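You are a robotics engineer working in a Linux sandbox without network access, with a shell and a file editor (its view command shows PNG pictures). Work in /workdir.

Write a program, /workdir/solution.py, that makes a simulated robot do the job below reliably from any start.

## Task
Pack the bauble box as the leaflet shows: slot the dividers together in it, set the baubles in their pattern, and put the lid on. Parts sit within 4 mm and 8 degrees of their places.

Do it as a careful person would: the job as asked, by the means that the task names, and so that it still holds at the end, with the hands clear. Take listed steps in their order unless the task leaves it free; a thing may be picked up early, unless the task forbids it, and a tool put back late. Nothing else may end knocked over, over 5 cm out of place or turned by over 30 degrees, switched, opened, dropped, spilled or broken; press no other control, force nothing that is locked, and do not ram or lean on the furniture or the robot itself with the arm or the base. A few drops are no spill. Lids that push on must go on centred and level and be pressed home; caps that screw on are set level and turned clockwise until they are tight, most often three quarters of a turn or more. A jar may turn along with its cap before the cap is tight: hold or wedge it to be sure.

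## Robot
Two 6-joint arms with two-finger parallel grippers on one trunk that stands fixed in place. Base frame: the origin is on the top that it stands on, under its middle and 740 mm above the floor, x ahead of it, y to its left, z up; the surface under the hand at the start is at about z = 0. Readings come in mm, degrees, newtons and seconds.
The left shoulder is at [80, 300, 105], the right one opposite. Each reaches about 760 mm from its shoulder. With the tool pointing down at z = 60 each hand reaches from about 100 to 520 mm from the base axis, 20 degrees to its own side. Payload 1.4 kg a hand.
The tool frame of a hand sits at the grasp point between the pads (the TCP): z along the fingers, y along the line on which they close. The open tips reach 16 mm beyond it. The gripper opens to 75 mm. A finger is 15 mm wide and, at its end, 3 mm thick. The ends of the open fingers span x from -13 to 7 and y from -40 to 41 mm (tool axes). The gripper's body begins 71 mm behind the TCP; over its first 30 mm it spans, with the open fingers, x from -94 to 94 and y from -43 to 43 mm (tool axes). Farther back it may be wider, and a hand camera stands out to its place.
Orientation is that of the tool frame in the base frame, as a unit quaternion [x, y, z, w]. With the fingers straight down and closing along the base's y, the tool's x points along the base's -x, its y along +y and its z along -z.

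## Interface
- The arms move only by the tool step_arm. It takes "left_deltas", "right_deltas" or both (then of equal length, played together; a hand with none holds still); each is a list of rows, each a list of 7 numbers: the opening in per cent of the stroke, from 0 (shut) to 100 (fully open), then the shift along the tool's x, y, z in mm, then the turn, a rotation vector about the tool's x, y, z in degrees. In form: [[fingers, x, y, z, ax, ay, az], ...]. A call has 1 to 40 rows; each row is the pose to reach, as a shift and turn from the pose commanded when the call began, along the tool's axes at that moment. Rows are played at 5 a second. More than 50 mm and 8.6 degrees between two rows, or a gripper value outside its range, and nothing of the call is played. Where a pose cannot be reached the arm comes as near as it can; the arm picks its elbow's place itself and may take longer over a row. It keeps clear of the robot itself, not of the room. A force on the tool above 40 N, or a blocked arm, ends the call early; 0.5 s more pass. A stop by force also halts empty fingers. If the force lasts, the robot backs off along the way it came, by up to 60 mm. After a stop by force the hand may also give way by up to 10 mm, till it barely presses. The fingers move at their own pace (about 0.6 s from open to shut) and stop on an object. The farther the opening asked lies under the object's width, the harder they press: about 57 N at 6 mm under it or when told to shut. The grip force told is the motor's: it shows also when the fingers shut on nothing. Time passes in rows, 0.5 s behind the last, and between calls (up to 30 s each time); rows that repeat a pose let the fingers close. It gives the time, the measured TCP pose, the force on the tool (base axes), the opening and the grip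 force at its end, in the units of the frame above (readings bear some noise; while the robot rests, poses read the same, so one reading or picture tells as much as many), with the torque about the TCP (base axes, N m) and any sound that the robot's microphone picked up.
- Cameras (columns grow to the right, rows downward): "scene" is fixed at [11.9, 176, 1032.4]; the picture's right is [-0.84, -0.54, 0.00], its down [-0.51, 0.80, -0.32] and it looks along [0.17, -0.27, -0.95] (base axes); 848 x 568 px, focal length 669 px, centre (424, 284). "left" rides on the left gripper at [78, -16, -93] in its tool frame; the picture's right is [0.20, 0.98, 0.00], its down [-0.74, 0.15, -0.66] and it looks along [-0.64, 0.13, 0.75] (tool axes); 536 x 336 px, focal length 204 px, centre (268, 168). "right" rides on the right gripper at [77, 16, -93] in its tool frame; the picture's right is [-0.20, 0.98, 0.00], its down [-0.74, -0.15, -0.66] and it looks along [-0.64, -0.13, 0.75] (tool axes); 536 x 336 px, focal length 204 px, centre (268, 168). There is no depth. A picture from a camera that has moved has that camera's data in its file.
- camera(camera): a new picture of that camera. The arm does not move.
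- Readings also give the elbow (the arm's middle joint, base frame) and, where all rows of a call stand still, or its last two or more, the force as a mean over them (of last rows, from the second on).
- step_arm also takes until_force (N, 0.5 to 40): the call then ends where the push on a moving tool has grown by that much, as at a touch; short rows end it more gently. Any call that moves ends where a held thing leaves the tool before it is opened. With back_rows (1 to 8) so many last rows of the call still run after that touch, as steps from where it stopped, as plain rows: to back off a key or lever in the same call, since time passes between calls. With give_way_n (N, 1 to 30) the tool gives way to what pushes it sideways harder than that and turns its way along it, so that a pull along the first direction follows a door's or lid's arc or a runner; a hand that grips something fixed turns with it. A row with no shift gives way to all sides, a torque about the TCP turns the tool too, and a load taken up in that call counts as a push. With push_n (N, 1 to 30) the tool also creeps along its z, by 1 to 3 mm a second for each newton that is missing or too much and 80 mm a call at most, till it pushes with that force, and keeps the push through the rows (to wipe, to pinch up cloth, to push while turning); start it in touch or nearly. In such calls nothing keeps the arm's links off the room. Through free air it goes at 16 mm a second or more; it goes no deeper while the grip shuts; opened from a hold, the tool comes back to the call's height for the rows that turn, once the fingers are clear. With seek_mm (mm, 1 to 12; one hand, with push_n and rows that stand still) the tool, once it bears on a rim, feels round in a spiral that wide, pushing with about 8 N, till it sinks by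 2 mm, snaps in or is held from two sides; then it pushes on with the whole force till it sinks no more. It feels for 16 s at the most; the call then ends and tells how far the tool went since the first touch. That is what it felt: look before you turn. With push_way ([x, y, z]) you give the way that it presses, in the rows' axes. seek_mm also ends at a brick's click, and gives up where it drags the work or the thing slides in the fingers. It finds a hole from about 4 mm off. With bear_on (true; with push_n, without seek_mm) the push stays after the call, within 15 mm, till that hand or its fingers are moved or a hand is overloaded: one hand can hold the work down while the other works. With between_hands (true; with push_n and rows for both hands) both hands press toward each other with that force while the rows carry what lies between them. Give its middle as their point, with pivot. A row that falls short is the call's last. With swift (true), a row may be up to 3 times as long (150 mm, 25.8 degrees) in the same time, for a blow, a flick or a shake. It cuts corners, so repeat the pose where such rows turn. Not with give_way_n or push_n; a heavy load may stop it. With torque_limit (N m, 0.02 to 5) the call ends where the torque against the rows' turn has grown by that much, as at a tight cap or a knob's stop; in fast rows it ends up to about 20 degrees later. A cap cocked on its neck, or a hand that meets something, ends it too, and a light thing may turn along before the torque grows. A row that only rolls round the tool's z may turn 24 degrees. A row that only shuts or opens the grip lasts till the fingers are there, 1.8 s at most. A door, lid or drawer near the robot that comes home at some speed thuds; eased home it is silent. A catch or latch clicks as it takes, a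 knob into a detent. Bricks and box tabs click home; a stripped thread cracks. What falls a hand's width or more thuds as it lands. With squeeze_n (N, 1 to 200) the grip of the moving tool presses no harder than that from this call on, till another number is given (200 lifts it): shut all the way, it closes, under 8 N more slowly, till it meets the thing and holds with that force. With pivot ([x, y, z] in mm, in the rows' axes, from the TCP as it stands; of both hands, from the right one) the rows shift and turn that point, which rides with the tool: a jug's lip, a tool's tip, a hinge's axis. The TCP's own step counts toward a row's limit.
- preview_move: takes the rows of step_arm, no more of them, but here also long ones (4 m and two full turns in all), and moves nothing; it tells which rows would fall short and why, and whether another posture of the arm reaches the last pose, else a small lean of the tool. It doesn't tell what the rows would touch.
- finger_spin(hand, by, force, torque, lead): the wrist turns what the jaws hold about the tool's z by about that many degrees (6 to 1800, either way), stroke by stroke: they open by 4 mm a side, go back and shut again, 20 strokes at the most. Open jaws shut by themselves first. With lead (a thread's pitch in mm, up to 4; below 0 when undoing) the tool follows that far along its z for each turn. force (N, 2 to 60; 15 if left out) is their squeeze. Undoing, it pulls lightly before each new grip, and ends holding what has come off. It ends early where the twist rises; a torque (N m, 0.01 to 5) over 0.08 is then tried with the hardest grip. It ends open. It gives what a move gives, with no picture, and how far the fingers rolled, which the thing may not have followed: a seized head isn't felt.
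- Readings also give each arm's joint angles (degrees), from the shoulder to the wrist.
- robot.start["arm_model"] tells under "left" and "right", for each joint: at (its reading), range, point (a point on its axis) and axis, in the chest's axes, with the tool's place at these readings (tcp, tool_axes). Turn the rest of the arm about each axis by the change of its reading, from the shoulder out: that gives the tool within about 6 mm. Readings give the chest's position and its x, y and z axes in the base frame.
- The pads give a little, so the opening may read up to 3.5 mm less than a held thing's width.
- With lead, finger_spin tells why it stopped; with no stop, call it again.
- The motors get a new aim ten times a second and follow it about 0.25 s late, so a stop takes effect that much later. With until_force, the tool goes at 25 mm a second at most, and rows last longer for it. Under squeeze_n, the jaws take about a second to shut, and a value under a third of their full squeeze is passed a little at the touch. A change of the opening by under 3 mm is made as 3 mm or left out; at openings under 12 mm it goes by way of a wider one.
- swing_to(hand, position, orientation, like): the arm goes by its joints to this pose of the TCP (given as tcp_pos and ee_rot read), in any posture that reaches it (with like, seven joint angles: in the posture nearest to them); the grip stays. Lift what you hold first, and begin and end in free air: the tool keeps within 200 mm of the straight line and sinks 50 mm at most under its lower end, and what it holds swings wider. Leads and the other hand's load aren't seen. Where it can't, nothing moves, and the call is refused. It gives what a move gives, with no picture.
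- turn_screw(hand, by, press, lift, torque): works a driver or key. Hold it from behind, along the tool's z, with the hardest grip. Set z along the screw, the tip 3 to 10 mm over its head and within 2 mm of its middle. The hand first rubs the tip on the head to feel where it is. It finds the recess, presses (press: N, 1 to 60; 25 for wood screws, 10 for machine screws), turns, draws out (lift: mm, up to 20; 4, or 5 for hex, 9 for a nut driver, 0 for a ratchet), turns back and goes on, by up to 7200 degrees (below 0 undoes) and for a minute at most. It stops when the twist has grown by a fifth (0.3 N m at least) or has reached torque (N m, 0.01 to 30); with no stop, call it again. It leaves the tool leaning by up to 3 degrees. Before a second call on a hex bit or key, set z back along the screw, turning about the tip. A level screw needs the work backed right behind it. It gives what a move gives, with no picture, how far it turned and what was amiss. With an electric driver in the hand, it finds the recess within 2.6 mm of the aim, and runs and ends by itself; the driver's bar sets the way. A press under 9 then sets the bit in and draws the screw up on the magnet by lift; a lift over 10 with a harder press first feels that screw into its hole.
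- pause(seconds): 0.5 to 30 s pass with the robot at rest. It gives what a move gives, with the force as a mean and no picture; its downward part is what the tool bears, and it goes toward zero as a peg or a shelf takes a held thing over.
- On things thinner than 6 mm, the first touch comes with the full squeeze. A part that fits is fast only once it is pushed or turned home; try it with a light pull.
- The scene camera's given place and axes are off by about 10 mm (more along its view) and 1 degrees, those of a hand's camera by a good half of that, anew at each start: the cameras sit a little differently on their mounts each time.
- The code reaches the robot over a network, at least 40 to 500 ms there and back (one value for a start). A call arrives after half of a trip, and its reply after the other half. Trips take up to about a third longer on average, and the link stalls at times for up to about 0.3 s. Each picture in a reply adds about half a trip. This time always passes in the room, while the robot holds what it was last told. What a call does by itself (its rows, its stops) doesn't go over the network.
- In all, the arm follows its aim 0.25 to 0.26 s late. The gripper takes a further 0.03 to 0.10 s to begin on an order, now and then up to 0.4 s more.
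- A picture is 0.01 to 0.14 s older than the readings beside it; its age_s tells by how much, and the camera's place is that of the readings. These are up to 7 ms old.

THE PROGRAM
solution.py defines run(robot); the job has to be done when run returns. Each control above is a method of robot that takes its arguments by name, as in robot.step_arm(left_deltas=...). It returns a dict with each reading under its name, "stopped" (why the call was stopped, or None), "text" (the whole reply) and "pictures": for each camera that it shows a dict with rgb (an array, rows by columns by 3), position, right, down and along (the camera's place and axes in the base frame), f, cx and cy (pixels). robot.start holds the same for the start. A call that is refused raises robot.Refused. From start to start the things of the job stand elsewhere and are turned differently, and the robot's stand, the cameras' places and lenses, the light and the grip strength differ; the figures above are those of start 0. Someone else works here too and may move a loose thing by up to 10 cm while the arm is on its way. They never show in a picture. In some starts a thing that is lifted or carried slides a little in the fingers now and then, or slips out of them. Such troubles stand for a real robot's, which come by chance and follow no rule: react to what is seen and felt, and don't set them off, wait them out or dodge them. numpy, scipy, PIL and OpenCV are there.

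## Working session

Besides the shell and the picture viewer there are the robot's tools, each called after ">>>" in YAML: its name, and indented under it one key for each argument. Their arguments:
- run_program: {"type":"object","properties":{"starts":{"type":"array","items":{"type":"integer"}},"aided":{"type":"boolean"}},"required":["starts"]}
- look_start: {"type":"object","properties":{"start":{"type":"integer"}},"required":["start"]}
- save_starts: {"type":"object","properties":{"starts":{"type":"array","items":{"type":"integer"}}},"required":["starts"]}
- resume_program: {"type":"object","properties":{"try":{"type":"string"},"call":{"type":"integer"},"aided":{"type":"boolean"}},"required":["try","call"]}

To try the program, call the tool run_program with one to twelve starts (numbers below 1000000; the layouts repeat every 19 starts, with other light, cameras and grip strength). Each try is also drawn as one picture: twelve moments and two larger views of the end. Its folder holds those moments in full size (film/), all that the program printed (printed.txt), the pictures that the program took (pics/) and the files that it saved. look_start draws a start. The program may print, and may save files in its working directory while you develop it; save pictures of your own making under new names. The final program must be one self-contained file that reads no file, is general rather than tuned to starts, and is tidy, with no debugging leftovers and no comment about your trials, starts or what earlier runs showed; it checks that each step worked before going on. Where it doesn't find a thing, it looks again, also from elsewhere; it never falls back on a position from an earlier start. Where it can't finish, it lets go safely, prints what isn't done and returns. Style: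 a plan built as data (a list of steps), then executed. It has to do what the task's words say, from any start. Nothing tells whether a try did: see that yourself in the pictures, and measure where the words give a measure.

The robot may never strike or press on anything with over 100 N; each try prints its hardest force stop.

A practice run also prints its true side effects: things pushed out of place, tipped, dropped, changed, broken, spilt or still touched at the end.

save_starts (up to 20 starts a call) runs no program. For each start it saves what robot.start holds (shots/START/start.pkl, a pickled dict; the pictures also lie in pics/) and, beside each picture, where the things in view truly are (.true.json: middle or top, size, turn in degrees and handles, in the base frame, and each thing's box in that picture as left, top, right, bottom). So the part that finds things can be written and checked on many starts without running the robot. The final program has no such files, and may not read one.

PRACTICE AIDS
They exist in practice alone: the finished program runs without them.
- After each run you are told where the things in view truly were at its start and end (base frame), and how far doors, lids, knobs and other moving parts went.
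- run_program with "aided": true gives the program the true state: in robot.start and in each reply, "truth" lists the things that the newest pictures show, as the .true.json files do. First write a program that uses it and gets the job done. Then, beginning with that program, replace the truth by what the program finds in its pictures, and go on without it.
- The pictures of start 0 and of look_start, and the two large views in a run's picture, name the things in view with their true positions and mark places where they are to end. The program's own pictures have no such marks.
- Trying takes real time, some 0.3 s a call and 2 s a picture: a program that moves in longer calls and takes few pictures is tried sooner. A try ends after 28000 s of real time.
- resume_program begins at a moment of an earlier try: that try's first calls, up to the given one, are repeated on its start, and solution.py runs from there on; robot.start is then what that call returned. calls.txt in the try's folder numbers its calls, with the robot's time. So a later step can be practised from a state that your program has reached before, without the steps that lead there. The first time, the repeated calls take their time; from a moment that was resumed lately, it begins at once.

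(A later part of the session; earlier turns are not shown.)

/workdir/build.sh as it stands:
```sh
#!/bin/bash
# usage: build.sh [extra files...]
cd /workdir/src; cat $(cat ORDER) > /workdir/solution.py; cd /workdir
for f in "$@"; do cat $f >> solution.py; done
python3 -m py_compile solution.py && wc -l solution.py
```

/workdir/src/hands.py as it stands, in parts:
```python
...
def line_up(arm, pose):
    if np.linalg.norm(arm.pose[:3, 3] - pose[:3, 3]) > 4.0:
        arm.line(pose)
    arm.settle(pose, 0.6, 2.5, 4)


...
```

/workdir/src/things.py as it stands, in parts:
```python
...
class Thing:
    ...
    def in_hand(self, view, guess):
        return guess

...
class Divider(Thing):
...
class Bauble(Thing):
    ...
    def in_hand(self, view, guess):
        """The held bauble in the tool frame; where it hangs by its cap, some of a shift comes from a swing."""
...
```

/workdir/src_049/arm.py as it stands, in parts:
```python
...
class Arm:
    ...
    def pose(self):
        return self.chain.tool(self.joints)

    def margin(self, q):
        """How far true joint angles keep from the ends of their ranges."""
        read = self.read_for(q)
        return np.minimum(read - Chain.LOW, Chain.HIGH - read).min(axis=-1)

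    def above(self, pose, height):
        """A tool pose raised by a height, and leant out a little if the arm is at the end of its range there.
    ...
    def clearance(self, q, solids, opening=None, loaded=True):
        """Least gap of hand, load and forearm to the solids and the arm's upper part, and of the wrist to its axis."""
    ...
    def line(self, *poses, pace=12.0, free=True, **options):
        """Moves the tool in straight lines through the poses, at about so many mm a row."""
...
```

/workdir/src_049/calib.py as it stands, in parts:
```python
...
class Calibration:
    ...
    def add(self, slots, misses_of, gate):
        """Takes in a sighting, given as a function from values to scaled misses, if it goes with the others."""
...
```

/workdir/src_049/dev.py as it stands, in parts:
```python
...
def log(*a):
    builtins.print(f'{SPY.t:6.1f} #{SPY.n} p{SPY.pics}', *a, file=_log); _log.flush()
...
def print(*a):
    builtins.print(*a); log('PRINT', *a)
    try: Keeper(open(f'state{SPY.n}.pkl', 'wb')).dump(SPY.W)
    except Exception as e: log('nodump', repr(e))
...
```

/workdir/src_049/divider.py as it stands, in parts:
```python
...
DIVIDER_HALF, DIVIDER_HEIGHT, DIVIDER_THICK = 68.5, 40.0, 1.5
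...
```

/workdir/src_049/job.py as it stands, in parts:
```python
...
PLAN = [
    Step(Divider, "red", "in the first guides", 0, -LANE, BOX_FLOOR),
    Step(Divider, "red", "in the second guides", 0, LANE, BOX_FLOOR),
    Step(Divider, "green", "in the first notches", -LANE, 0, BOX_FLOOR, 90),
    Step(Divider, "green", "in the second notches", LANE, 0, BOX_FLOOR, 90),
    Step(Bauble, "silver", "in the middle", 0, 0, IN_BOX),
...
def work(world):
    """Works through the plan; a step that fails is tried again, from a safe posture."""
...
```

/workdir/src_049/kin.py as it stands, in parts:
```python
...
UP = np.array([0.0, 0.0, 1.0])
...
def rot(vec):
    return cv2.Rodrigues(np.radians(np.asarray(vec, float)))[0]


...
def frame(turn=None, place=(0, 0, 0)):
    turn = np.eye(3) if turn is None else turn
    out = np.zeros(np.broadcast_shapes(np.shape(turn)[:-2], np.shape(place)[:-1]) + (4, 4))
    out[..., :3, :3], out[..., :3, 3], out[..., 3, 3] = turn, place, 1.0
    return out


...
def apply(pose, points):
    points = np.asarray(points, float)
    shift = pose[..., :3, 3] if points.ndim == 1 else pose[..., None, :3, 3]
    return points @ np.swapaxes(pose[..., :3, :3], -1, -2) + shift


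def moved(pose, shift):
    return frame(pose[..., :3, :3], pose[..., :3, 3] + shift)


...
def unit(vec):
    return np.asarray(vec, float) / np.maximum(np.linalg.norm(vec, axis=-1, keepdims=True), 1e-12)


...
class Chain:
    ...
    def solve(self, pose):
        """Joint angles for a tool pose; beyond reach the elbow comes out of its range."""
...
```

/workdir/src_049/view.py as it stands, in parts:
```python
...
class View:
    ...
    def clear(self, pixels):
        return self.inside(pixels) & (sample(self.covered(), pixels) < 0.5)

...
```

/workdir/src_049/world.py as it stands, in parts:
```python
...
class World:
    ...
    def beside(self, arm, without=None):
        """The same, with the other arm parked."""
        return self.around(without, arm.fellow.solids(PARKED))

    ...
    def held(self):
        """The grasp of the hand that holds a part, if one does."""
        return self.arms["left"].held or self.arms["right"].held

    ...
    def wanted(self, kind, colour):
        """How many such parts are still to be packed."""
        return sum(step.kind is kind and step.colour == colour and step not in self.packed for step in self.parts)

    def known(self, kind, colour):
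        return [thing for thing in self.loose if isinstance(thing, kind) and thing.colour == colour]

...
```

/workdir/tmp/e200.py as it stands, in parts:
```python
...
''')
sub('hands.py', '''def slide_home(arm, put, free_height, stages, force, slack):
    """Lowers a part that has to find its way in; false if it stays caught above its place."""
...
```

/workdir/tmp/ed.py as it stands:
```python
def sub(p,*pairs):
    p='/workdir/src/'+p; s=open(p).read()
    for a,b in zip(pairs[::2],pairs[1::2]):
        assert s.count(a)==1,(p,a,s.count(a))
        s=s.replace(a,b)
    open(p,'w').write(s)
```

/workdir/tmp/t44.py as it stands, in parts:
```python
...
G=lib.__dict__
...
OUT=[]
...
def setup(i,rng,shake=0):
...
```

```bash
cd /workdir/tmp && cat > e201.py <<'EOF'
from ed import sub
sub('hands.py', '''    if np.linalg.norm(arm.pose[:3, 3] - pose[:3, 3]) > 4.0:
        arm.line(pose)
''', '''    arm.line(pose)
''')
EOF
python3 e201.py; cat > t128.py <<'EOF'
from t44 import *
import t44
CUR = {}
_h = G['hook_in']
def hk(arm, beyond, put):
    W = CUR['W']; s = ''
    corner = apply(put, arm.held.in_hand[:3, 3]) - DIVIDER_HALF * np.cross(put[:3, 1], UP)
    for angle in (8.0, 0.0):
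        tilt = frame(None, corner) @ frame(rot(-angle * put[:3, 1])) @ frame(None, -corner)
        way = np.array([arm.above(*stage) for stage in ((tilt @ beyond, 55.0), (tilt @ beyond, 43.0), (tilt @ put, 43.0))])
        q = arm.chain.solve(way); m, c = arm.margin(q).min(), arm.clearance(q, W.beside(arm), loaded=False).min()
        ends = apply(way[2] @ arm.held.in_hand, [[-68.5, 0, 0], [68.5, 0, 0]])
        ends = ends[np.argsort((ends - corner) @ np.cross(put[:3, 1], UP))]
        if angle: s += f'[m{m:.0f} c{c:.0f} z{ends[0,2]:.0f}/{ends[1,2]:.0f}'
        else: s += f' | m{m:.0f} c{c:.0f}]'
    OUT.append(s); return _h(arm, beyond, put)
G['hook_in'] = hk
rng = np.random.default_rng(int(sys.argv[1]))
P = PLAN[:]; del PLAN[4:]
for i in range(19):
    W = CUR['W'] = setup(i, rng, len(sys.argv) > 2); OUT.clear()
    for step in PLAN:
        if W.wanted(step.kind, step.colour) > len(W.known(step.kind, step.colour)): OUT.append('?'); W.packed[step] = step.kind(step.colour, W.box @ step.place, 1.); W.done.add(step)
    work(W); builtins.print(i, W.box[:2, 3].round(), ' '.join(OUT[:9]).replace('\n', '')[:230], flush=True)
EOF
python3 t128.py 0; J4=3 python3 t128.py 1 shake
```

```text
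0 [ 242. -104.] rL6 [m9 c48 z47/66 | m3 c45] rL5 [m17 c48 z47/66 | m13 c45] gR5 [m17 c34 z47/66 | m18 c27] gR5 [m15 c34 z47/66 | m18 c27]
1 [302. 149.] rL3 [m18 c49 z47/66 | m19 c46] rL3 [m18 c48 z47/66 | m19 c45] gL12 [m38 c40 z47/66 | m44 c29] gR12 [m3 c34 z47/66 | m10 c27]
2 [325. 198.] rL3 [m9 c48 z47/66 | m16 c45] rL6 [m11 c49 z47/66 | m16 c46] gL9 [m43 c35 z47/66 | m43 c29] gL12 [m37 c39 z47/66 | m43 c28]
3 [392.  55.] rL3 [m23 c48 z47/66 | m13 c45] rL3 [m20 c49 z47/66 | m10 c45] gR8 [m26 c34 z47/66 | m8 c28] gR8 [m30 c34 z47/66 | m15 c28]
4 [340. 195.] rL3 [m26 c49 z47/66 | m22 c45] rL5 [m25 c49 z47/66 | m20 c45] gL11 [m38 c35 z47/66 | m35 c29] gL14 [m43 c39 z47/66 | m41 c28]
5 [352.  47.] rL3 [m16 c49 z47/66 | m12 c45] rL4 [m17 c49 z47/66 | m12 c46] gR6 [m17 c34 z47/66 | m11 c28] gR10 [m18 c36 z47/66 | m12 c29]
6 [308. 183.] rL3 [m12 c49 z47/66 | m17 c45] rL6 [m18 c49 z47/66 | m19 c46] gL8 [m38 c34 z47/66 | m32 c27] gL10 [m37 c37 z47/66 | m44 c31]
7 [317. 126.] rL2 [m27 c48 z47/66 | m21 c45] rL3 [m33 c48 z47/66 | m27 c45] gR8 [m27 c35 z47/66 | m10 c28] gR11 [m32 c34 z47/66 | m13 c28]
8 [350. 145.] rL3 [m19 c49 z47/66 | m17 c46] rL3 [m19 c49 z47/66 | m17 c45] gL12 [m42 c39 z47/66 | m49 c28] gR14 [m14 c35 z47/66 | m8 c29]
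9 [277. 138.] rL3 [m28 c49 z47/66 | m22 c45] rL4 [m28 c49 z47/66 | m23 c45] gR7 [m27 c34 z47/66 | m14 c28] gR11 [m29 c36 z47/66 | m13 c29]
10 [291. 159.] rL2 [m29 c49 z47/66 | m23 c46] rL2 [m28 c49 z47/66 | m23 c45] gR9 [m43 c36 z47/66 | m24 c29] gR9 [m44 c35 z47/66 | m26 c29]
11 [261.  35.] rL3 [m18 c49 z47/66 | m14 c46] rL3 [m20 c49 z47/66 | m17 c46] gR5 [m9 c34 z47/66 | m15 c27] gR6 [m10 c34 z47/66 | m10 c27]
12 [272. 119.] rL2 [m29 c49 z47/66 | m23 c45] rL3 [m28 c49 z47/66 | m23 c45] gR7 [m27 c34 z47/66 | m13 c28] gR7 [m31 c34 z47/66 | m19 c28]
13 [341. 234.] rL3 [m22 c49 z47/66 | m20 c45] rL5 [m23 c49 z47/66 | m21 c45] gL10 [m42 c35 z47/66 | m38 c29] gL13 [m35 c38 z47/66 | m40 c27]
14 [326. 212.] rL3 [m24 c49 z47/66 | m21 c46] rL5 [m30 c48 z47/66 | m28 c45] gL10 [m32 c34 z47/66 | m29 c28] gL14 [m45 c39 z47/66 | m43 c29]
15 [369. 133.] rL3 [m26 c49 z47/66 | m20 c45] rL3 [m23 c49 z47/66 | m17 c45] gL15 [m43 c38 z47/66 | m42 c26] gR13 [m28 c35 z47/66 | m11 c29]
16 [270. 130.] rL3 [m15 c49 z47/66 | m18 c46] rL3 [m14 c49 z47/66 | m18 c46] gR7 [m7 c34 z47/66 | m5 c27] gL10 [m32 c29 z47/66 | m39 c28]
17 [271. 139.] rL2 [m28 c48 z47/66 | m23 c45] rL4 [m32 c48 z47/66 | m27 c45] gR7 [m30 c34 z47/66 | m14 c27] gR8 [m28 c34 z47/66 | m10 c28]
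18 [321. 178.] rL3 [m26 c49 z47/66 | m22 c45] rL3 [m25 c49 z47/66 | m21 c45] gL8 [m30 c34 z47/66 | m27 c28] gL11 [m37 c35 z47/66 | m35 c29]
0 [179. -85.] rL3 [m19 c49 z47/66 | m13 c45] rL3 [m24 c49 z47/66 | m18 c45] gR5 [m16 c20 z47/66 | m20 c27] gR5 [m18 c34 z47/66 | m22 c27]
1 [381. 169.] rL3 [m22 c49 z47/66 | m20 c46] rL3 [m19 c49 z47/66 | m18 c46] gL12 [m48 c39 z47/66 | m55 c28] gL18 [m43 c40 z47/66 | m50 c29]
2 [407. 244.] rL3 [m18 c49 z47/66 | m21 c45] rL5 [m13 c48 z47/66 | m17 c45] gL7 [m44 c34 z47/66 | m36 c28] gL10 [m48 c37 z47/66 | m55 c31]
3 [344.  92.] rL3 [m31 c49 z47/66 | m24 c45] rL3 [m30 c49 z47/66 | m22 c45] gR8 [m29 c34 z47/66 | m12 c28] gR7 [m33 c34 z47/66 | m21 c28]
4 [403. 226.] rL3 [m27 c48 z47/66 | m23 c45] rL4 [m28 c48 z47/66 | m24 c45] gL9 [m39 c34 z47/66 | m33 c28] gL13 [m51 c36 z47/66 | m46 c30]
5 [273.  -8.] rL3 [m25 c48 z47/66 | m19 c45] rL3 [m28 c49 z47/66 | m22 c45] gR4 [m22 c34 z47/66 | m19 c27] gR5 [m18 c34 z47/66 | m15 c27]
6 [254. 226.] rL3 [m17 c49 z47/66 | m21 c45] rL5 [m7 c48 z47/66 | m14 c45] gL6 [m34 c34 z47/66 | m31 c28] gL9 [m34 c14 z47/66 | m31 c25]
7 [258. 180.] rL2 [m29 c48 z47/66 | m25 c45] rL2 [m28 c45 z47/66 | m25 c45] gR9 [m44 c36 z47/66 | m26 c27] gR11 [m39 c36 z47/66 | m19 c29]
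8 [299.  91.] rL3 [m28 c49 z47/66 | m24 c45] rL3 [m23 c49 z47/66 | m19 c46] gR8 [m9 c35 z47/66 | m4 c28] gR6 [m15 c34 z47/66 | m11 c27]
9 [365. 183.] rL3 [m29 c49 z47/66 | m23 c45] rL3 [m30 c49 z47/66 | m25 c45] gR13 [m40 c39 z47/66 | m21 c28] gR16 [m28 c39 z47/66 | m8 c28]
10 [347. 136.] rL2 [m32 c49 z47/66 | m25 c46] rL2 [m32 c49 z47/66 | m24 c45] gR10 [m40 c36 z47/66 | m20 c29] gR9 [m43 c35 z47/66 | m25 c29]
11 [215.  75.] rL3 [m24 c49 z47/66 | m21 c46] rL3 [m27 c49 z47/66 | m25 c45] gR5 [m13 c34 z47/66 | m17 c27] gR6 [m7 c34 z47/66 | m11 c27]
12 [217. 150.] rL2 [m28 c31 z47/66 | m25 c41] rL2 [m28 c33 z47/66 | m25 c43] gR8 [m26 c24 z47/66 | m12 c24] gR7 [m24 c35 z47/66 | m12 c28]
13 [403. 243.] rL3 [m20 c49 z47/66 | m17 c46] rL4 [m29 c48 z47/66 | m26 c45] gL10 [m48 c35 z47/66 | m42 c29] gL13 [m42 c38 z47/66 | m48 c27]
14 [359. 159.] rL3 [m25 c49 z47/66 | m22 c46] rL4 [m30 c48 z47/66 | m27 c45] gL8 [m39 c34 z47/66 | m34 c28] gL12 [m51 c37 z47/66 | m46 c30]
15 [287.  90.] rL3 [m27 c49 z47/66 | m24 c45] rL3 [m25 c49 z47/66 | m23 c45] gR6 [m15 c33 z47/66 | m4 c27] gR6 [m21 c34 z47/66 | m11 c27]
16 [204. 112.] rL3 [m6 c49 z47/66 | m12 c46] rL3 [m1 c49 z47/66 | m9 c46] gR5 [m13 c34 z47/66 | m12 c27] gR8 [m3 c34 z47/66 | m5 c27]
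17 [192. 171.] rL3 [m25 c48 z47/66 | m23 c45] rL3 [m23 c36 z47/66 | m22 c39] gR12 [m70 c19 z47/66 | m62 c4] gR7 [m33 c33 z47/66 | m13 c24]
18 [246. 189.] rL3 [m23 c49 z47/66 | m23 c45] rL3 [m25 c49 z47/66 | m24 c45] gL7 [m31 c35 z47/66 | m30 c28] gL10 [m34 c29 z47/66 | m34 c30]
```

```bash
cd /workdir && cat > src/inj2.py <<'EOF'


_set_in = Divider.set_in
ERR = {'n': 0}
def _bad(arm, put):
    import os
    s = int(os.getcwd().split('start')[-1].split('_')[0]); k = len(SPY.W.done)
    e = [0, 0, 3.5, -3.5][k] if s in (53, 100, 112, 46, 32, 56) else [[3.5, -3.5, -3.5, 3.5], [-5.5, 5.5, 5.5, -5.5], [-3.5, 3.5, 5.5, -4.5]][s % 3][k]
    log('   INJ along', e)
    return _set_in(arm, moved(put, e * unit(np.cross(put[:3, 1], UP))))
Divider.set_in = staticmethod(_bad)
_hook = hook_in
def hook_in(arm, a, b):
    SPY.tags.append('slide_home'); r = _hook(arm, a, b); SPY.tags.pop(); log('  hook', r); return r
_do = do
def do(world, step):
    if step.kind is not Divider: raise SystemError('dividers done')
    _do(world, step)
EOF
./build.sh src/dev.py src/inj2.py
```

```text
2669 solution.py
```

>>> run_program:
  starts: [53,100,112,46,210,103,117,107,42]
  aided: true

```text
start 53: the program ran to its end; ended at 343 s after 223 calls; force stops 0; side effects: none; picture: runs/052_start53/film.png
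truly, at the start (base frame, mm): bauble box middle [369.0, 133.0, 27.0], turned -171.0 degrees; red divider middle [405.0, 382.0, 26.0], turned -76.0 degrees; red divider middle [452.0, 394.0, 26.0], turned -76.0 degrees; green divider middle [422.0, -117.0, 26.0], turned -92.0 degrees; green divider middle [470.0, -119.0, 26.0], turned -92.0 degrees; silver bauble middle [148.0, -163.0, 21.0], turned -68.0 degrees; gold bauble middle [243.0, -45.0, 33.0], turned -92.0 degrees; gold bauble middle [187.0, -31.0, 21.0], turned -132.0 degrees; gold bauble middle [362.0, -178.0, 33.0], turned -92.0 degrees; gold bauble middle [305.0, -48.0, 33.0], turned -92.0 degrees; red bauble middle [367.0, -50.0, 33.0], turned -92.0 degrees; red bauble middle [329.0, -269.0, 17.0], turned 57.0 degrees; red bauble middle [399.0, -274.0, 17.0], turned -20.0 degrees; window lid middle [265.0, 344.0, 37.0], turned 33.0 degrees; parts board middle [335.0, 366.0, 8.0], turned -76.0 degrees; parts board middle [350.0, -114.0, 8.0], turned -92.0 degrees
truly, at the end (base frame, mm): bauble box middle [367.0, 134.0, 27.0], turned -172.0 degrees; red divider middle [371.0, 111.0, 24.0], turned 8.0 degrees; red divider middle [363.0, 157.0, 24.0], turned 8.0 degrees; green divider middle [344.0, 131.0, 24.0], turned -82.0 degrees; green divider middle [390.0, 137.0, 24.0], turned -81.0 degrees; gold bauble middle [245.0, -46.0, 33.0], turned -92.0 degrees; gold bauble middle [187.0, -31.0, 21.0], turned -132.0 degrees; gold bauble middle [364.0, -178.0, 33.0], turned -92.0 degrees; gold bauble middle [307.0, -48.0, 33.0], turned -92.0 degrees; red bauble middle [304.0, -112.0, 33.0], turned -92.0 degrees; red bauble middle [369.0, -51.0, 33.0], turned -92.0 degrees; red bauble middle [329.0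, -269.0, 17.0], turned 57.0 degrees; red bauble middle [399.0, -274.0, 17.0], turned -20.0 degrees; window lid middle [265.0, 343.0, 37.0], turned 34.0 degrees; parts board middle [335.0, 366.0, 8.0], turned -76.0 degrees; box leaflet middle [613.0, 144.0, 133.0], turned -90.0 degrees
Traceback (most recent call last):
  File "solution.py", line 2649, in run
    try: _run(SPY)
         ~~~~^^^^^
  File "solution.py", line 2515, in run
    stage(world)
    ~~~~~^^^^^^^
  File "solution.py", line 2503, in work
    do(world, step)
    ~~^^^^^^^^^^^^^
  File "solution.py", line 2578, in g
    r = f(*a, **k); return r
  File "solution.py", line 2668, in do
    if step.kind is not Divider: raise SystemError('dividers done')
                                 ^^^^^^^^^^^^^^^^^^^^^^^^^^^^^^^^^^
SystemError: dividers done

end t 343.3 pics 35

start 100: the program ran to its end; ended at 309 s after 186 calls; force stops 0; side effects: none; picture: runs/052_start100/film.png
truly, at the start (base frame, mm): bauble box middle [352.0, 47.0, 27.0], turned 83.0 degrees; red divider middle [416.0, 294.0, 26.0], turned -91.0 degrees; red divider middle [464.0, 293.0, 26.0], turned -91.0 degrees; green divider middle [412.0, -220.0, 26.0], turned -90.0 degrees; green divider middle [460.0, -220.0, 26.0], turned -90.0 degrees; silver bauble middle [135.0, -336.0, 17.0], turned -61.0 degrees; gold bauble middle [164.0, -188.0, 21.0], turned 59.0 degrees; gold bauble middle [354.0, -284.0, 33.0], turned -90.0 degrees; red bauble middle [292.0, -220.0, 33.0], turned -90.0 degrees; red bauble middle [354.0, -156.0, 33.0], turned -90.0 degrees; red bauble middle [292.0, -284.0, 33.0], turned -90.0 degrees; red bauble middle [354.0, -220.0, 33.0], turned -90.0 degrees; window lid middle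 [267.0, 263.0, 37.0], turned 86.0 degrees; parts board middle [344.0, 296.0, 8.0], turned -91.0 degrees; parts board middle [340.0, -220.0, 8.0], turned -90.0 degrees; box leaflet middle [615.0, 20.0, 133.0], turned -90.0 degrees
truly, at the end (base frame, mm): bauble box middle [348.0, 52.0, 27.0], turned 84.0 degrees; red divider middle [371.0, 49.0, 24.0], turned -96.0 degrees; red divider middle [325.0, 55.0, 24.0], turned -96.0 degrees; green divider middle [346.0, 29.0, 24.0], turned 174.0 degrees; green divider middle [350.0, 74.0, 24.0], turned 173.0 degrees; silver bauble middle [135.0, -336.0, 17.0], turned -61.0 degrees; gold bauble middle [230.0, -220.0, 33.0], turned -90.0 degrees; gold bauble middle [354.0, -284.0, 33.0], turned -90.0 degrees; gold bauble middle [292.0, -156.0, 33.0], turned -90.0 degrees; red bauble middle [292.0, -220.0, 33.0], turned -90.0 degrees; red bauble middle [354.0, -156.0, 33.0], turned -90.0 degrees; red bauble middle [292.0, -284.0, 33.0], turned -90.0 degrees; red bauble middle [354.0, -220.0, 33.0], turned -90.0 degrees; window lid middle [267.0, 263.0, 37.0], turned 86.0 degrees; box leaflet middle [615.0, 20.0, 133.0], turned -90.0 degrees; parts board middle [344.0, 296.0, 8.0], turned -91.0 degrees
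Traceback (most recent call last):
  File "solution.py", line 2649, in run
    try: _run(SPY)
         ~~~~^^^^^
  File "solution.py", line 2515, in run
    stage(world)
    ~~~~~^^^^^^^
  File "solution.py", line 2503, in work
    do(world, step)
    ~~^^^^^^^^^^^^^
  File "solution.py", line 2578, in g
    r = f(*a, **k); return r
  File "solution.py", line 2668, in do
    if step.kind is not Divider: raise SystemError('dividers done')
                                 ^^^^^^^^^^^^^^^^^^^^^^^^^^^^^^^^^^
SystemError: dividers done

end t 308.6 pics 32

start 112: the program ran to its end; ended at 365 s after 224 calls; force stops 0; side effects: none; picture: runs/052_start112/film.png
truly, at the start (base frame, mm): bauble box middle [271.0, 139.0, 27.0], turned -17.0 degrees; red divider middle [426.0, 385.0, 26.0], turned -87.0 degrees; red divider middle [473.0, 387.0, 26.0], turned -87.0 degrees; green divider middle [412.0, -120.0, 26.0], turned -90.0 degrees; green divider middle [460.0, -120.0, 26.0], turned -90.0 degrees; silver bauble middle [173.0, -160.0, 21.0], turned -8.0 degrees; gold bauble middle [146.0, -232.0, 21.0], turned 61.0 degrees; gold bauble middle [153.0, -26.0, 21.0], turned -169.0 degrees; gold bauble middle [468.0, 34.0, 17.0], turned -154.0 degrees; gold bauble middle [292.0, -56.0, 33.0], turned -90.0 degrees; red bauble middle [325.0, 32.0, 17.0], turned -180.0 degrees; red bauble middle [354.0, -56.0, 33.0], turned -90.0 degrees; red bauble middle [379.0, -276.0, 17.0], turned -40.0 degrees; red bauble middle [354.0, -120.0, 33.0], turned -90.0 degrees; window lid middle [285.0, 461.0, 36.0], turned -131.0 degrees; parts board middle [354.0, 381.0, 8.0], turned -87.0 degrees
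truly, at the end (base frame, mm): bauble box middle [267.0, 139.0, 27.0], turned -15.0 degrees; red divider middle [274.0, 162.0, 24.0], turned 165.0 degrees; red divider middle [262.0, 117.0, 24.0], turned -15.0 degrees; green divider middle [290.0, 133.0, 24.0], turned -106.0 degrees; green divider middle [246.0, 145.0, 24.0], turned -106.0 degrees; silver bauble middle [173.0, -160.0, 21.0], turned -8.0 degrees; gold bauble middle [146.0, -232.0, 21.0], turned 61.0 degrees; gold bauble middle [153.0, -26.0, 21.0], turned -169.0 degrees; gold bauble middle [468.0, 34.0, 17.0], turned -154.0 degrees; gold bauble middle [292.0, -56.0, 33.0], turned -90.0 degrees; red bauble middle [354.0, -56.0, 33.0], turned -90.0 degrees; red bauble middle [379.0, -276.0, 17.0], turned -40.0 degrees; red bauble middle [354.0, -120.0, 33.0], turned -90.0 degrees; window lid middle [285.0, 461.0, 36.0], turned -131.0 degrees; parts board middle [354.0, 381.0, 8.0], turned -87.0 degrees; parts board middle [340.0, -120.0, 8.0], turned -90.0 degrees
Traceback (most recent call last):
  File "solution.py", line 2649, in run
    try: _run(SPY)
         ~~~~^^^^^
  File "solution.py", line 2515, in run
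    stage(world)
    ~~~~~^^^^^^^
  File "solution.py", line 2503, in work
    do(world, step)
    ~~^^^^^^^^^^^^^
  File "solution.py", line 2578, in g
    r = f(*a, **k); return r
  File "solution.py", line 2668, in do
    if step.kind is not Divider: raise SystemError('dividers done')
                                 ^^^^^^^^^^^^^^^^^^^^^^^^^^^^^^^^^^
SystemError: dividers done

end t 364.8 pics 37

start 46: the program ran to its end; ended at 324 s after 186 calls; force stops 0; side effects: none; picture: runs/052_start46/film.png
truly, at the start (base frame, mm): bauble box middle [350.0, 145.0, 27.0], turned -93.0 degrees; red divider middle [407.0, 364.0, 26.0], turned -93.0 degrees; red divider middle [455.0, 361.0, 26.0], turned -93.0 degrees; green divider middle [412.0, -120.0, 26.0], turned -90.0 degrees; green divider middle [460.0, -120.0, 26.0], turned -90.0 degrees; silver bauble middle [164.0, -152.0, 21.0], turned -4.0 degrees; gold bauble middle [135.0, -7.0, 21.0], turned -165.0 degrees; gold bauble middle [166.0, -81.0, 21.0], turned -167.0 degrees; gold bauble middle [354.0, -184.0, 33.0], turned -90.0 degrees; gold bauble middle [292.0, -56.0, 33.0], turned -90.0 degrees; red bauble middle [292.0, -120.0, 33.0], turned -90.0 degrees; red bauble middle [354.0, -56.0, 33.0], turned -90.0 degrees; red bauble middle [292.0, -184.0, 33.0], turned -90.0 degrees; red bauble middle [354.0, -120.0, 33.0], turned -90.0 degrees; window lid middle [267.0, 396.0, 37.0], turned -150.0 degrees; parts board middle [335.0, 368.0, 8.0], turned -93.0 degrees
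truly, at the end (base frame, mm): bauble box middle [357.0, 145.0, 27.0], turned -93.0 degrees; red divider middle [381.0, 144.0, 24.0], turned 87.0 degrees; red divider middle [335.0, 146.0, 24.0], turned 87.0 degrees; green divider middle [357.0, 122.0, 24.0], turned -3.0 degrees; green divider middle [359.0, 168.0, 24.0], turned -3.0 degrees; silver bauble middle [164.0, -152.0, 21.0], turned -4.0 degrees; gold bauble middle [135.0, -7.0, 21.0], turned -165.0 degrees; gold bauble middle [166.0, -81.0, 21.0], turned -167.0 degrees; gold bauble middle [354.0, -184.0, 33.0], turned -90.0 degrees; gold bauble middle [292.0, -56.0, 33.0], turned -90.0 degrees; red bauble middle [292.0, -120.0, 33.0], turned -90.0 degrees; red bauble middle [354.0, -56.0, 33.0], turned -90.0 degrees; red bauble middle [292.0, -184.0, 33.0], turned -90.0 degrees; red bauble middle [354.0, -120.0, 33.0], turned -90.0 degrees; window lid middle [267.0, 396.0, 37.0], turned -150.0 degrees; parts board middle [335.0, 368.0, 8.0], turned -93.0 degrees
Traceback (most recent call last):
  File "solution.py", line 2649, in run
    try: _run(SPY)
         ~~~~^^^^^
  File "solution.py", line 2515, in run
    stage(world)
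    ~~~~~^^^^^^^
  File "solution.py", line 2503, in work
    do(world, step)
    ~~^^^^^^^^^^^^^
  File "solution.py", line 2578, in g
    r = f(*a, **k); return r
  File "solution.py", line 2668, in do
    if step.kind is not Divider: raise SystemError('dividers done')
                                 ^^^^^^^^^^^^^^^^^^^^^^^^^^^^^^^^^^
SystemError: dividers done

end t 323.4 pics 37

start 210: the program ran to its end; ended at 329 s after 209 calls; force stops 0; side effects: none; picture: runs/052_start210/film.png
truly, at the start (base frame, mm): bauble box middle [302.0, 149.0, 27.0], turned -137.0 degrees; red divider middle [402.0, 393.0, 26.0], turned -90.0 degrees; red divider middle [450.0, 392.0, 26.0], turned -90.0 degrees; green divider middle [417.0, -105.0, 26.0], turned -92.0 degrees; green divider middle [465.0, -107.0, 26.0], turned -92.0 degrees; silver bauble middle [233.0, -162.0, 33.0], turned -92.0 degrees; gold bauble middle [169.0, -42.0, 21.0], turned -23.0 degrees; gold bauble middle [135.0, -190.0, 21.0], turned -173.0 degrees; gold bauble middle [357.0, -167.0, 33.0], turned -92.0 degrees; gold bauble middle [300.0, -36.0, 33.0], turned -92.0 degrees; red bauble middle [297.0, -100.0, 33.0], turned -92.0 degrees; red bauble middle [362.0, -39.0, 33.0], turned -92.0 degrees; red bauble middle [295.0, -164.0, 33.0], turned -92.0 degrees; red bauble middle [359.0, -103.0, 33.0], turned -92.0 degrees; window lid middle [272.0, 457.0, 37.0], turned -36.0 degrees; parts board middle [330.0, 393.0, 8.0], turned -90.0 degrees
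truly, at the end (base frame, mm): bauble box middle [302.0, 144.0, 27.0], turned -138.0 degrees; red divider middle [318.0, 127.0, 24.0], turned -138.0 degrees; red divider middle [287.0, 162.0, 24.0], turned -138.0 degrees; green divider middle [285.0, 129.0, 24.0], turned -48.0 degrees; green divider middle [319.0, 159.0, 24.0], turned -48.0 degrees; silver bauble middle [231.0, -162.0, 33.0], turned -93.0 degrees; gold bauble middle [169.0, -42.0, 21.0], turned -23.0 degrees; gold bauble middle [135.0, -190.0, 21.0], turned -173.0 degrees; gold bauble middle [355.0, -167.0, 33.0], turned -92.0 degrees; gold bauble middle [298.0, -36.0, 33.0], turned -92.0 degrees; red bauble middle [296.0, -100.0, 33.0], turned -93.0 degrees; red bauble middle [360.0, -39.0, 33.0], turned -92.0 degrees; red bauble middle [293.0, -164.0, 33.0], turned -92.0 degrees; red bauble middle [358.0, -103.0, 33.0], turned -92.0 degrees; window lid middle [272.0, 457.0, 37.0], turned -36.0 degrees; parts board middle [344.0, -102.0, 8.0], turned -92.0 degrees
Traceback (most recent call last):
  File "solution.py", line 2649, in run
    try: _run(SPY)
         ~~~~^^^^^
  File "solution.py", line 2515, in run
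    stage(world)
    ~~~~~^^^^^^^
  File "solution.py", line 2503, in work
    do(world, step)
    ~~^^^^^^^^^^^^^
  File "solution.py", line 2578, in g
    r = f(*a, **k); return r
  File "solution.py", line 2668, in do
    if step.kind is not Divider: raise SystemError('dividers done')
                                 ^^^^^^^^^^^^^^^^^^^^^^^^^^^^^^^^^^
SystemError: dividers done

end t 328.6 pics 34

start 103: the program ran to its end; ended at 373 s after 209 calls; force stops 0; side effects: none; picture: runs/052_start103/film.png
truly, at the start (base frame, mm): bauble box middle [350.0, 145.0, 27.0], turned -93.0 degrees; red divider middle [407.0, 364.0, 26.0], turned -93.0 degrees; red divider middle [455.0, 361.0, 26.0], turned -93.0 degrees; green divider middle [412.0, -120.0, 26.0], turned -90.0 degrees; green divider middle [460.0, -120.0, 26.0], turned -90.0 degrees; silver bauble middle [164.0, -152.0, 21.0], turned -4.0 degrees; gold bauble middle [135.0, -7.0, 21.0], turned -165.0 degrees; gold bauble middle [166.0, -81.0, 21.0], turned -167.0 degrees; gold bauble middle [354.0, -184.0, 33.0], turned -90.0 degrees; gold bauble middle [292.0, -56.0, 33.0], turned -90.0 degrees; red bauble middle [292.0, -120.0, 33.0], turned -90.0 degrees; red bauble middle [354.0, -56.0, 33.0], turned -90.0 degrees; red bauble middle [292.0, -184.0, 33.0], turned -90.0 degrees; red bauble middle [354.0, -120.0, 33.0], turned -90.0 degrees; window lid middle [267.0, 396.0, 37.0], turned -150.0 degrees; parts board middle [335.0, 368.0, 8.0], turned -93.0 degrees
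truly, at the end (base frame, mm): bauble box middle [356.0, 150.0, 27.0], turned -90.0 degrees; red divider middle [379.0, 150.0, 24.0], turned 90.0 degrees; red divider middle [332.0, 151.0, 24.0], turned 90.0 degrees; green divider middle [356.0, 127.0, 24.0], turned -1.0 degrees; green divider middle [356.0, 173.0, 24.0], turned -2.0 degrees; silver bauble middle [164.0, -152.0, 21.0], turned -4.0 degrees; gold bauble middle [135.0, -7.0, 21.0], turned -165.0 degrees; gold bauble middle [166.0, -81.0, 21.0], turned -167.0 degrees; gold bauble middle [355.0, -184.0, 33.0], turned -90.0 degrees; gold bauble middle [293.0, -56.0, 33.0], turned -90.0 degrees; red bauble middle [293.0, -120.0, 33.0], turned -90.0 degrees; red bauble middle [355.0, -56.0, 33.0], turned -90.0 degrees; red bauble middle [293.0, -184.0, 33.0], turned -90.0 degrees; red bauble middle [355.0, -120.0, 33.0], turned -90.0 degrees; window lid middle [268.0, 396.0, 37.0], turned -150.0 degrees; parts board middle [335.0, 368.0, 8.0], turned -93.0 degrees
Traceback (most recent call last):
  File "solution.py", line 2649, in run
    try: _run(SPY)
         ~~~~^^^^^
  File "solution.py", line 2515, in run
    stage(world)
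    ~~~~~^^^^^^^
  File "solution.py", line 2503, in work
    do(world, step)
    ~~^^^^^^^^^^^^^
  File "solution.py", line 2578, in g
    r = f(*a, **k); return r
  File "solution.py", line 2668, in do
    if step.kind is not Divider: raise SystemError('dividers done')
                                 ^^^^^^^^^^^^^^^^^^^^^^^^^^^^^^^^^^
SystemError: dividers done

end t 372.1 pics 35

start 117: the program ran to its end; ended at 371 s after 235 calls; force stops 0; side effects: none; picture: runs/052_start117/film.png
truly, at the start (base frame, mm): bauble box middle [392.0, 55.0, 27.0], turned -60.0 degrees; red divider middle [395.0, 301.0, 26.0], turned -92.0 degrees; red divider middle [443.0, 300.0, 26.0], turned -92.0 degrees; green divider middle [432.0, -168.0, 26.0], turned -89.0 degrees; green divider middle [480.0, -167.0, 26.0], turned -89.0 degrees; silver bauble middle [152.0, -143.0, 21.0], turned 68.0 degrees; gold bauble middle [140.0, -64.0, 21.0], turned 49.0 degrees; gold bauble middle [139.0, -242.0, 21.0], turned 15.0 degrees; gold bauble middle [375.0, -233.0, 33.0], turned -89.0 degrees; gold bauble middle [311.0, -106.0, 33.0], turned -89.0 degrees; red bauble middle [312.0, -170.0, 33.0], turned -89.0 degrees; red bauble middle [373.0, -105.0, 33.0], turned -89.0 degrees; red bauble middle [313.0, -234.0, 33.0], turned -89.0 degrees; red bauble middle [459.0, -322.0, 17.0], turned -148.0 degrees; window lid middle [277.0, 398.0, 37.0], turned -132.0 degrees; parts board middle [323.0, 303.0, 8.0], turned -92.0 degrees
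truly, at the end (base frame, mm): bauble box middle [388.0, 60.0, 27.0], turned -61.0 degrees; red divider middle [368.0, 49.0, 24.0], turned 119.0 degrees; red divider middle [409.0, 71.0, 24.0], turned -61.0 degrees; green divider middle [400.0, 40.0, 24.0], turned -152.0 degrees; green divider middle [378.0, 80.0, 24.0], turned -151.0 degrees; silver bauble middle [152.0, -143.0, 21.0], turned 68.0 degrees; gold bauble middle [140.0, -64.0, 21.0], turned 49.0 degrees; gold bauble middle [139.0, -242.0, 21.0], turned 15.0 degrees; gold bauble middle [311.0, -106.0, 33.0], turned -89.0 degrees; red bauble middle [312.0, -170.0, 33.0], turned -89.0 degrees; red bauble middle [373.0, -105.0, 33.0], turned -89.0 degrees; red bauble middle [313.0, -234.0, 33.0], turned -89.0 degrees; red bauble middle [459.0, -322.0, 17.0], turned -148.0 degrees; window lid middle [277.0, 398.0, 37.0], turned -132.0 degrees; box leaflet middle [615.0, 70.0, 133.0], turned -90.0 degrees; parts board middle [360.0, -169.0, 8.0], turned -89.0 degrees
Traceback (most recent call last):
  File "solution.py", line 2649, in run
    try: _run(SPY)
         ~~~~^^^^^
  File "solution.py", line 2515, in run
    stage(world)
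    ~~~~~^^^^^^^
  File "solution.py", line 2503, in work
    do(world, step)
    ~~^^^^^^^^^^^^^
  File "solution.py", line 2578, in g
    r = f(*a, **k); return r
  File "solution.py", line 2668, in do
    if step.kind is not Divider: raise SystemError('dividers done')
                                 ^^^^^^^^^^^^^^^^^^^^^^^^^^^^^^^^^^
SystemError: dividers done

end t 371.0 pics 35

start 107: the program ran to its end; ended at 342 s after 200 calls; force stops 0; side effects: none; picture: runs/052_start107/film.png
truly, at the start (base frame, mm): bauble box middle [272.0, 119.0, 27.0], turned -51.0 degrees; red divider middle [411.0, 365.0, 26.0], turned -90.0 degrees; red divider middle [459.0, 365.0, 26.0], turned -90.0 degrees; green divider middle [412.0, -120.0, 26.0], turned -90.0 degrees; green divider middle [460.0, -120.0, 26.0], turned -90.0 degrees; silver bauble middle [136.0, -201.0, 17.0], turned 107.0 degrees; gold bauble middle [152.0, -32.0, 21.0], turned 128.0 degrees; gold bauble middle [145.0, -114.0, 21.0], turned 112.0 degrees; gold bauble middle [470.0, -273.0, 18.0], turned 125.0 degrees; gold bauble middle [292.0, -56.0, 33.0], turned -90.0 degrees; red bauble middle [292.0, -120.0, 33.0], turned -90.0 degrees; red bauble middle [354.0, -56.0, 33.0], turned -90.0 degrees; red bauble middle [292.0, -184.0, 33.0], turned -90.0 degrees; red bauble middle [354.0, -120.0, 33.0], turned -90.0 degrees; window lid middle [274.0, 456.0, 37.0], turned 8.0 degrees; parts board middle [339.0, 365.0, 8.0], turned -90.0 degrees
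truly, at the end (base frame, mm): bauble box middle [263.0, 121.0, 27.0], turned -50.0 degrees; red divider middle [281.0, 136.0, 24.0], turned 130.0 degrees; red divider middle [245.0, 107.0, 24.0], turned 130.0 degrees; green divider middle [278.0, 104.0, 24.0], turned -140.0 degrees; green divider middle [249.0, 139.0, 24.0], turned -141.0 degrees; gold bauble middle [152.0, -32.0, 21.0], turned 128.0 degrees; gold bauble middle [145.0, -114.0, 21.0], turned 112.0 degrees; gold bauble middle [470.0, -273.0, 18.0], turned 125.0 degrees; gold bauble middle [292.0, -56.0, 33.0], turned -90.0 degrees; red bauble middle [292.0, -120.0, 33.0], turned -90.0 degrees; red bauble middle [354.0, -56.0, 33.0], turned -90.0 degrees; red bauble middle [292.0, -184.0, 33.0], turned -90.0 degrees; red bauble middle [354.0, -120.0, 33.0], turned -90.0 degrees; window lid middle [274.0, 456.0, 37.0], turned 8.0 degrees; parts board middle [339.0, 365.0, 8.0], turned -90.0 degrees; parts board middle [340.0, -120.0, 8.0], turned -90.0 degrees
Traceback (most recent call last):
  File "solution.py", line 2649, in run
    try: _run(SPY)
         ~~~~^^^^^
  File "solution.py", line 2515, in run
    stage(world)
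    ~~~~~^^^^^^^
  File "solution.py", line 2503, in work
    do(world, step)
    ~~^^^^^^^^^^^^^
  File "solution.py", line 2578, in g
    r = f(*a, **k); return r
  File "solution.py", line 2668, in do
    if step.kind is not Divider: raise SystemError('dividers done')
                                 ^^^^^^^^^^^^^^^^^^^^^^^^^^^^^^^^^^
SystemError: dividers done

end t 341.9 pics 33

start 42: the program ran to its end; ended at 378 s after 202 calls; force stops 0; side effects: none; picture: runs/052_start42/film.png
truly, at the start (base frame, mm): bauble box middle [340.0, 195.0, 27.0], turned -63.0 degrees; red divider middle [430.0, 467.0, 26.0], turned -89.0 degrees; red divider middle [478.0, 467.0, 26.0], turned -89.0 degrees; green divider middle [421.0, -56.0, 26.0], turned -90.0 degrees; green divider middle [469.0, -56.0, 26.0], turned -90.0 degrees; silver bauble middle [144.0, 10.0, 21.0], turned 8.0 degrees; gold bauble middle [167.0, -87.0, 21.0], turned 53.0 degrees; gold bauble middle [167.0, 71.0, 21.0], turned -47.0 degrees; gold bauble middle [363.0, -121.0, 33.0], turned -90.0 degrees; gold bauble middle [301.0, 7.0, 33.0], turned -90.0 degrees; red bauble middle [423.0, 108.0, 17.0], turned 90.0 degrees; red bauble middle [363.0, 7.0, 33.0], turned -90.0 degrees; red bauble middle [301.0, -121.0, 33.0], turned -90.0 degrees; red bauble middle [363.0, -57.0, 33.0], turned -90.0 degrees; window lid middle [274.0, 470.0, 37.0], turned -176.0 degrees; parts board middle [358.0, 466.0, 8.0], turned -89.0 degrees
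truly, at the end (base frame, mm): bauble box middle [326.0, 186.0, 27.0], turned -68.0 degrees; red divider middle [347.0, 194.0, 24.0], turned 112.0 degrees; red divider middle [305.0, 177.0, 24.0], turned 112.0 degrees; green divider middle [335.0, 165.0, 24.0], turned 23.0 degrees; green divider middle [318.0, 207.0, 24.0], turned 22.0 degrees; silver bauble middle [144.0, 10.0, 21.0], turned 8.0 degrees; gold bauble middle [167.0, -87.0, 21.0], turned 53.0 degrees; gold bauble middle [167.0, 71.0, 21.0], turned -47.0 degrees; gold bauble middle [363.0, -120.0, 33.0], turned -90.0 degrees; gold bauble middle [301.0, 7.0, 33.0], turned -90.0 degrees; red bauble middle [423.0, 108.0, 17.0], turned 90.0 degrees; red bauble middle [363.0, 8.0, 33.0], turned -90.0 degrees; red bauble middle [301.0, -121.0, 33.0], turned -90.0 degrees; red bauble middle [363.0, -56.0, 33.0], turned -90.0 degrees; window lid middle [274.0, 470.0, 37.0], turned -176.0 degrees; parts board middle [358.0, 466.0, 8.0], turned -89.0 degrees
Traceback (most recent call last):
  File "solution.py", line 2649, in run
    try: _run(SPY)
         ~~~~^^^^^
  File "solution.py", line 2515, in run
    stage(world)
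    ~~~~~^^^^^^^
  File "solution.py", line 2503, in work
    do(world, step)
    ~~^^^^^^^^^^^^^
  File "solution.py", line 2578, in g
    r = f(*a, **k); return r
  File "solution.py", line 2668, in do
    if step.kind is not Divider: raise SystemError('dividers done')
                                 ^^^^^^^^^^^^^^^^^^^^^^^^^^^^^^^^^^
SystemError: dividers done

end t 377.5 pics 35
```

```bash
cd /workdir; ls; cat build.sh; cat src/ORDER; wc -l src/*.py; ls runs | tail -30
```

```text
__pycache__
build.sh
pics
runs
shots
solution.py
src
src_049
start0
tmp
#!/bin/bash
# usage: build.sh [extra files...]
cd /workdir/src; cat $(cat ORDER) > /workdir/solution.py; cd /workdir
for f in "$@"; do cat $f >> solution.py; done
python3 -m py_compile solution.py && wc -l solution.py
kin.py view.py fit.py box.py tips.py calib.py bauble.py divider.py lid.py solids.py arm.py plan.py things.py world.py hands.py job.py
   252 src/arm.py
   221 src/bauble.py
    90 src/box.py
   127 src/calib.py
   131 src/dev.py
    60 src/divider.py
    41 src/exp.py
   131 src/fit.py
   246 src/hands.py
    20 src/inj.py
    18 src/inj2.py
   219 src/job.py
   177 src/kin.py
    37 src/lid.py
    41 src/plan.py
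    23 src/probe.py
    10 src/probe2.py
    27 src/rel.py
    50 src/solids.py
   350 src/things.py
    29 src/tips.py
   133 src/view.py
   357 src/world.py
  2790 total
4310_l
4311_l
4600_l
4602_l
4603_l
4609_l
4612_l
4613_l
4614_l
4615_l
4616_l
4617_l
4646_l
4653_l
4720_l
4721_l
4722_l
4723_l
4724_l
4725_l
5010_l
720_start3
820_start2
909_start5
910_start13
911_start0
912_start0
913_start5
916_start5
920_start11
```

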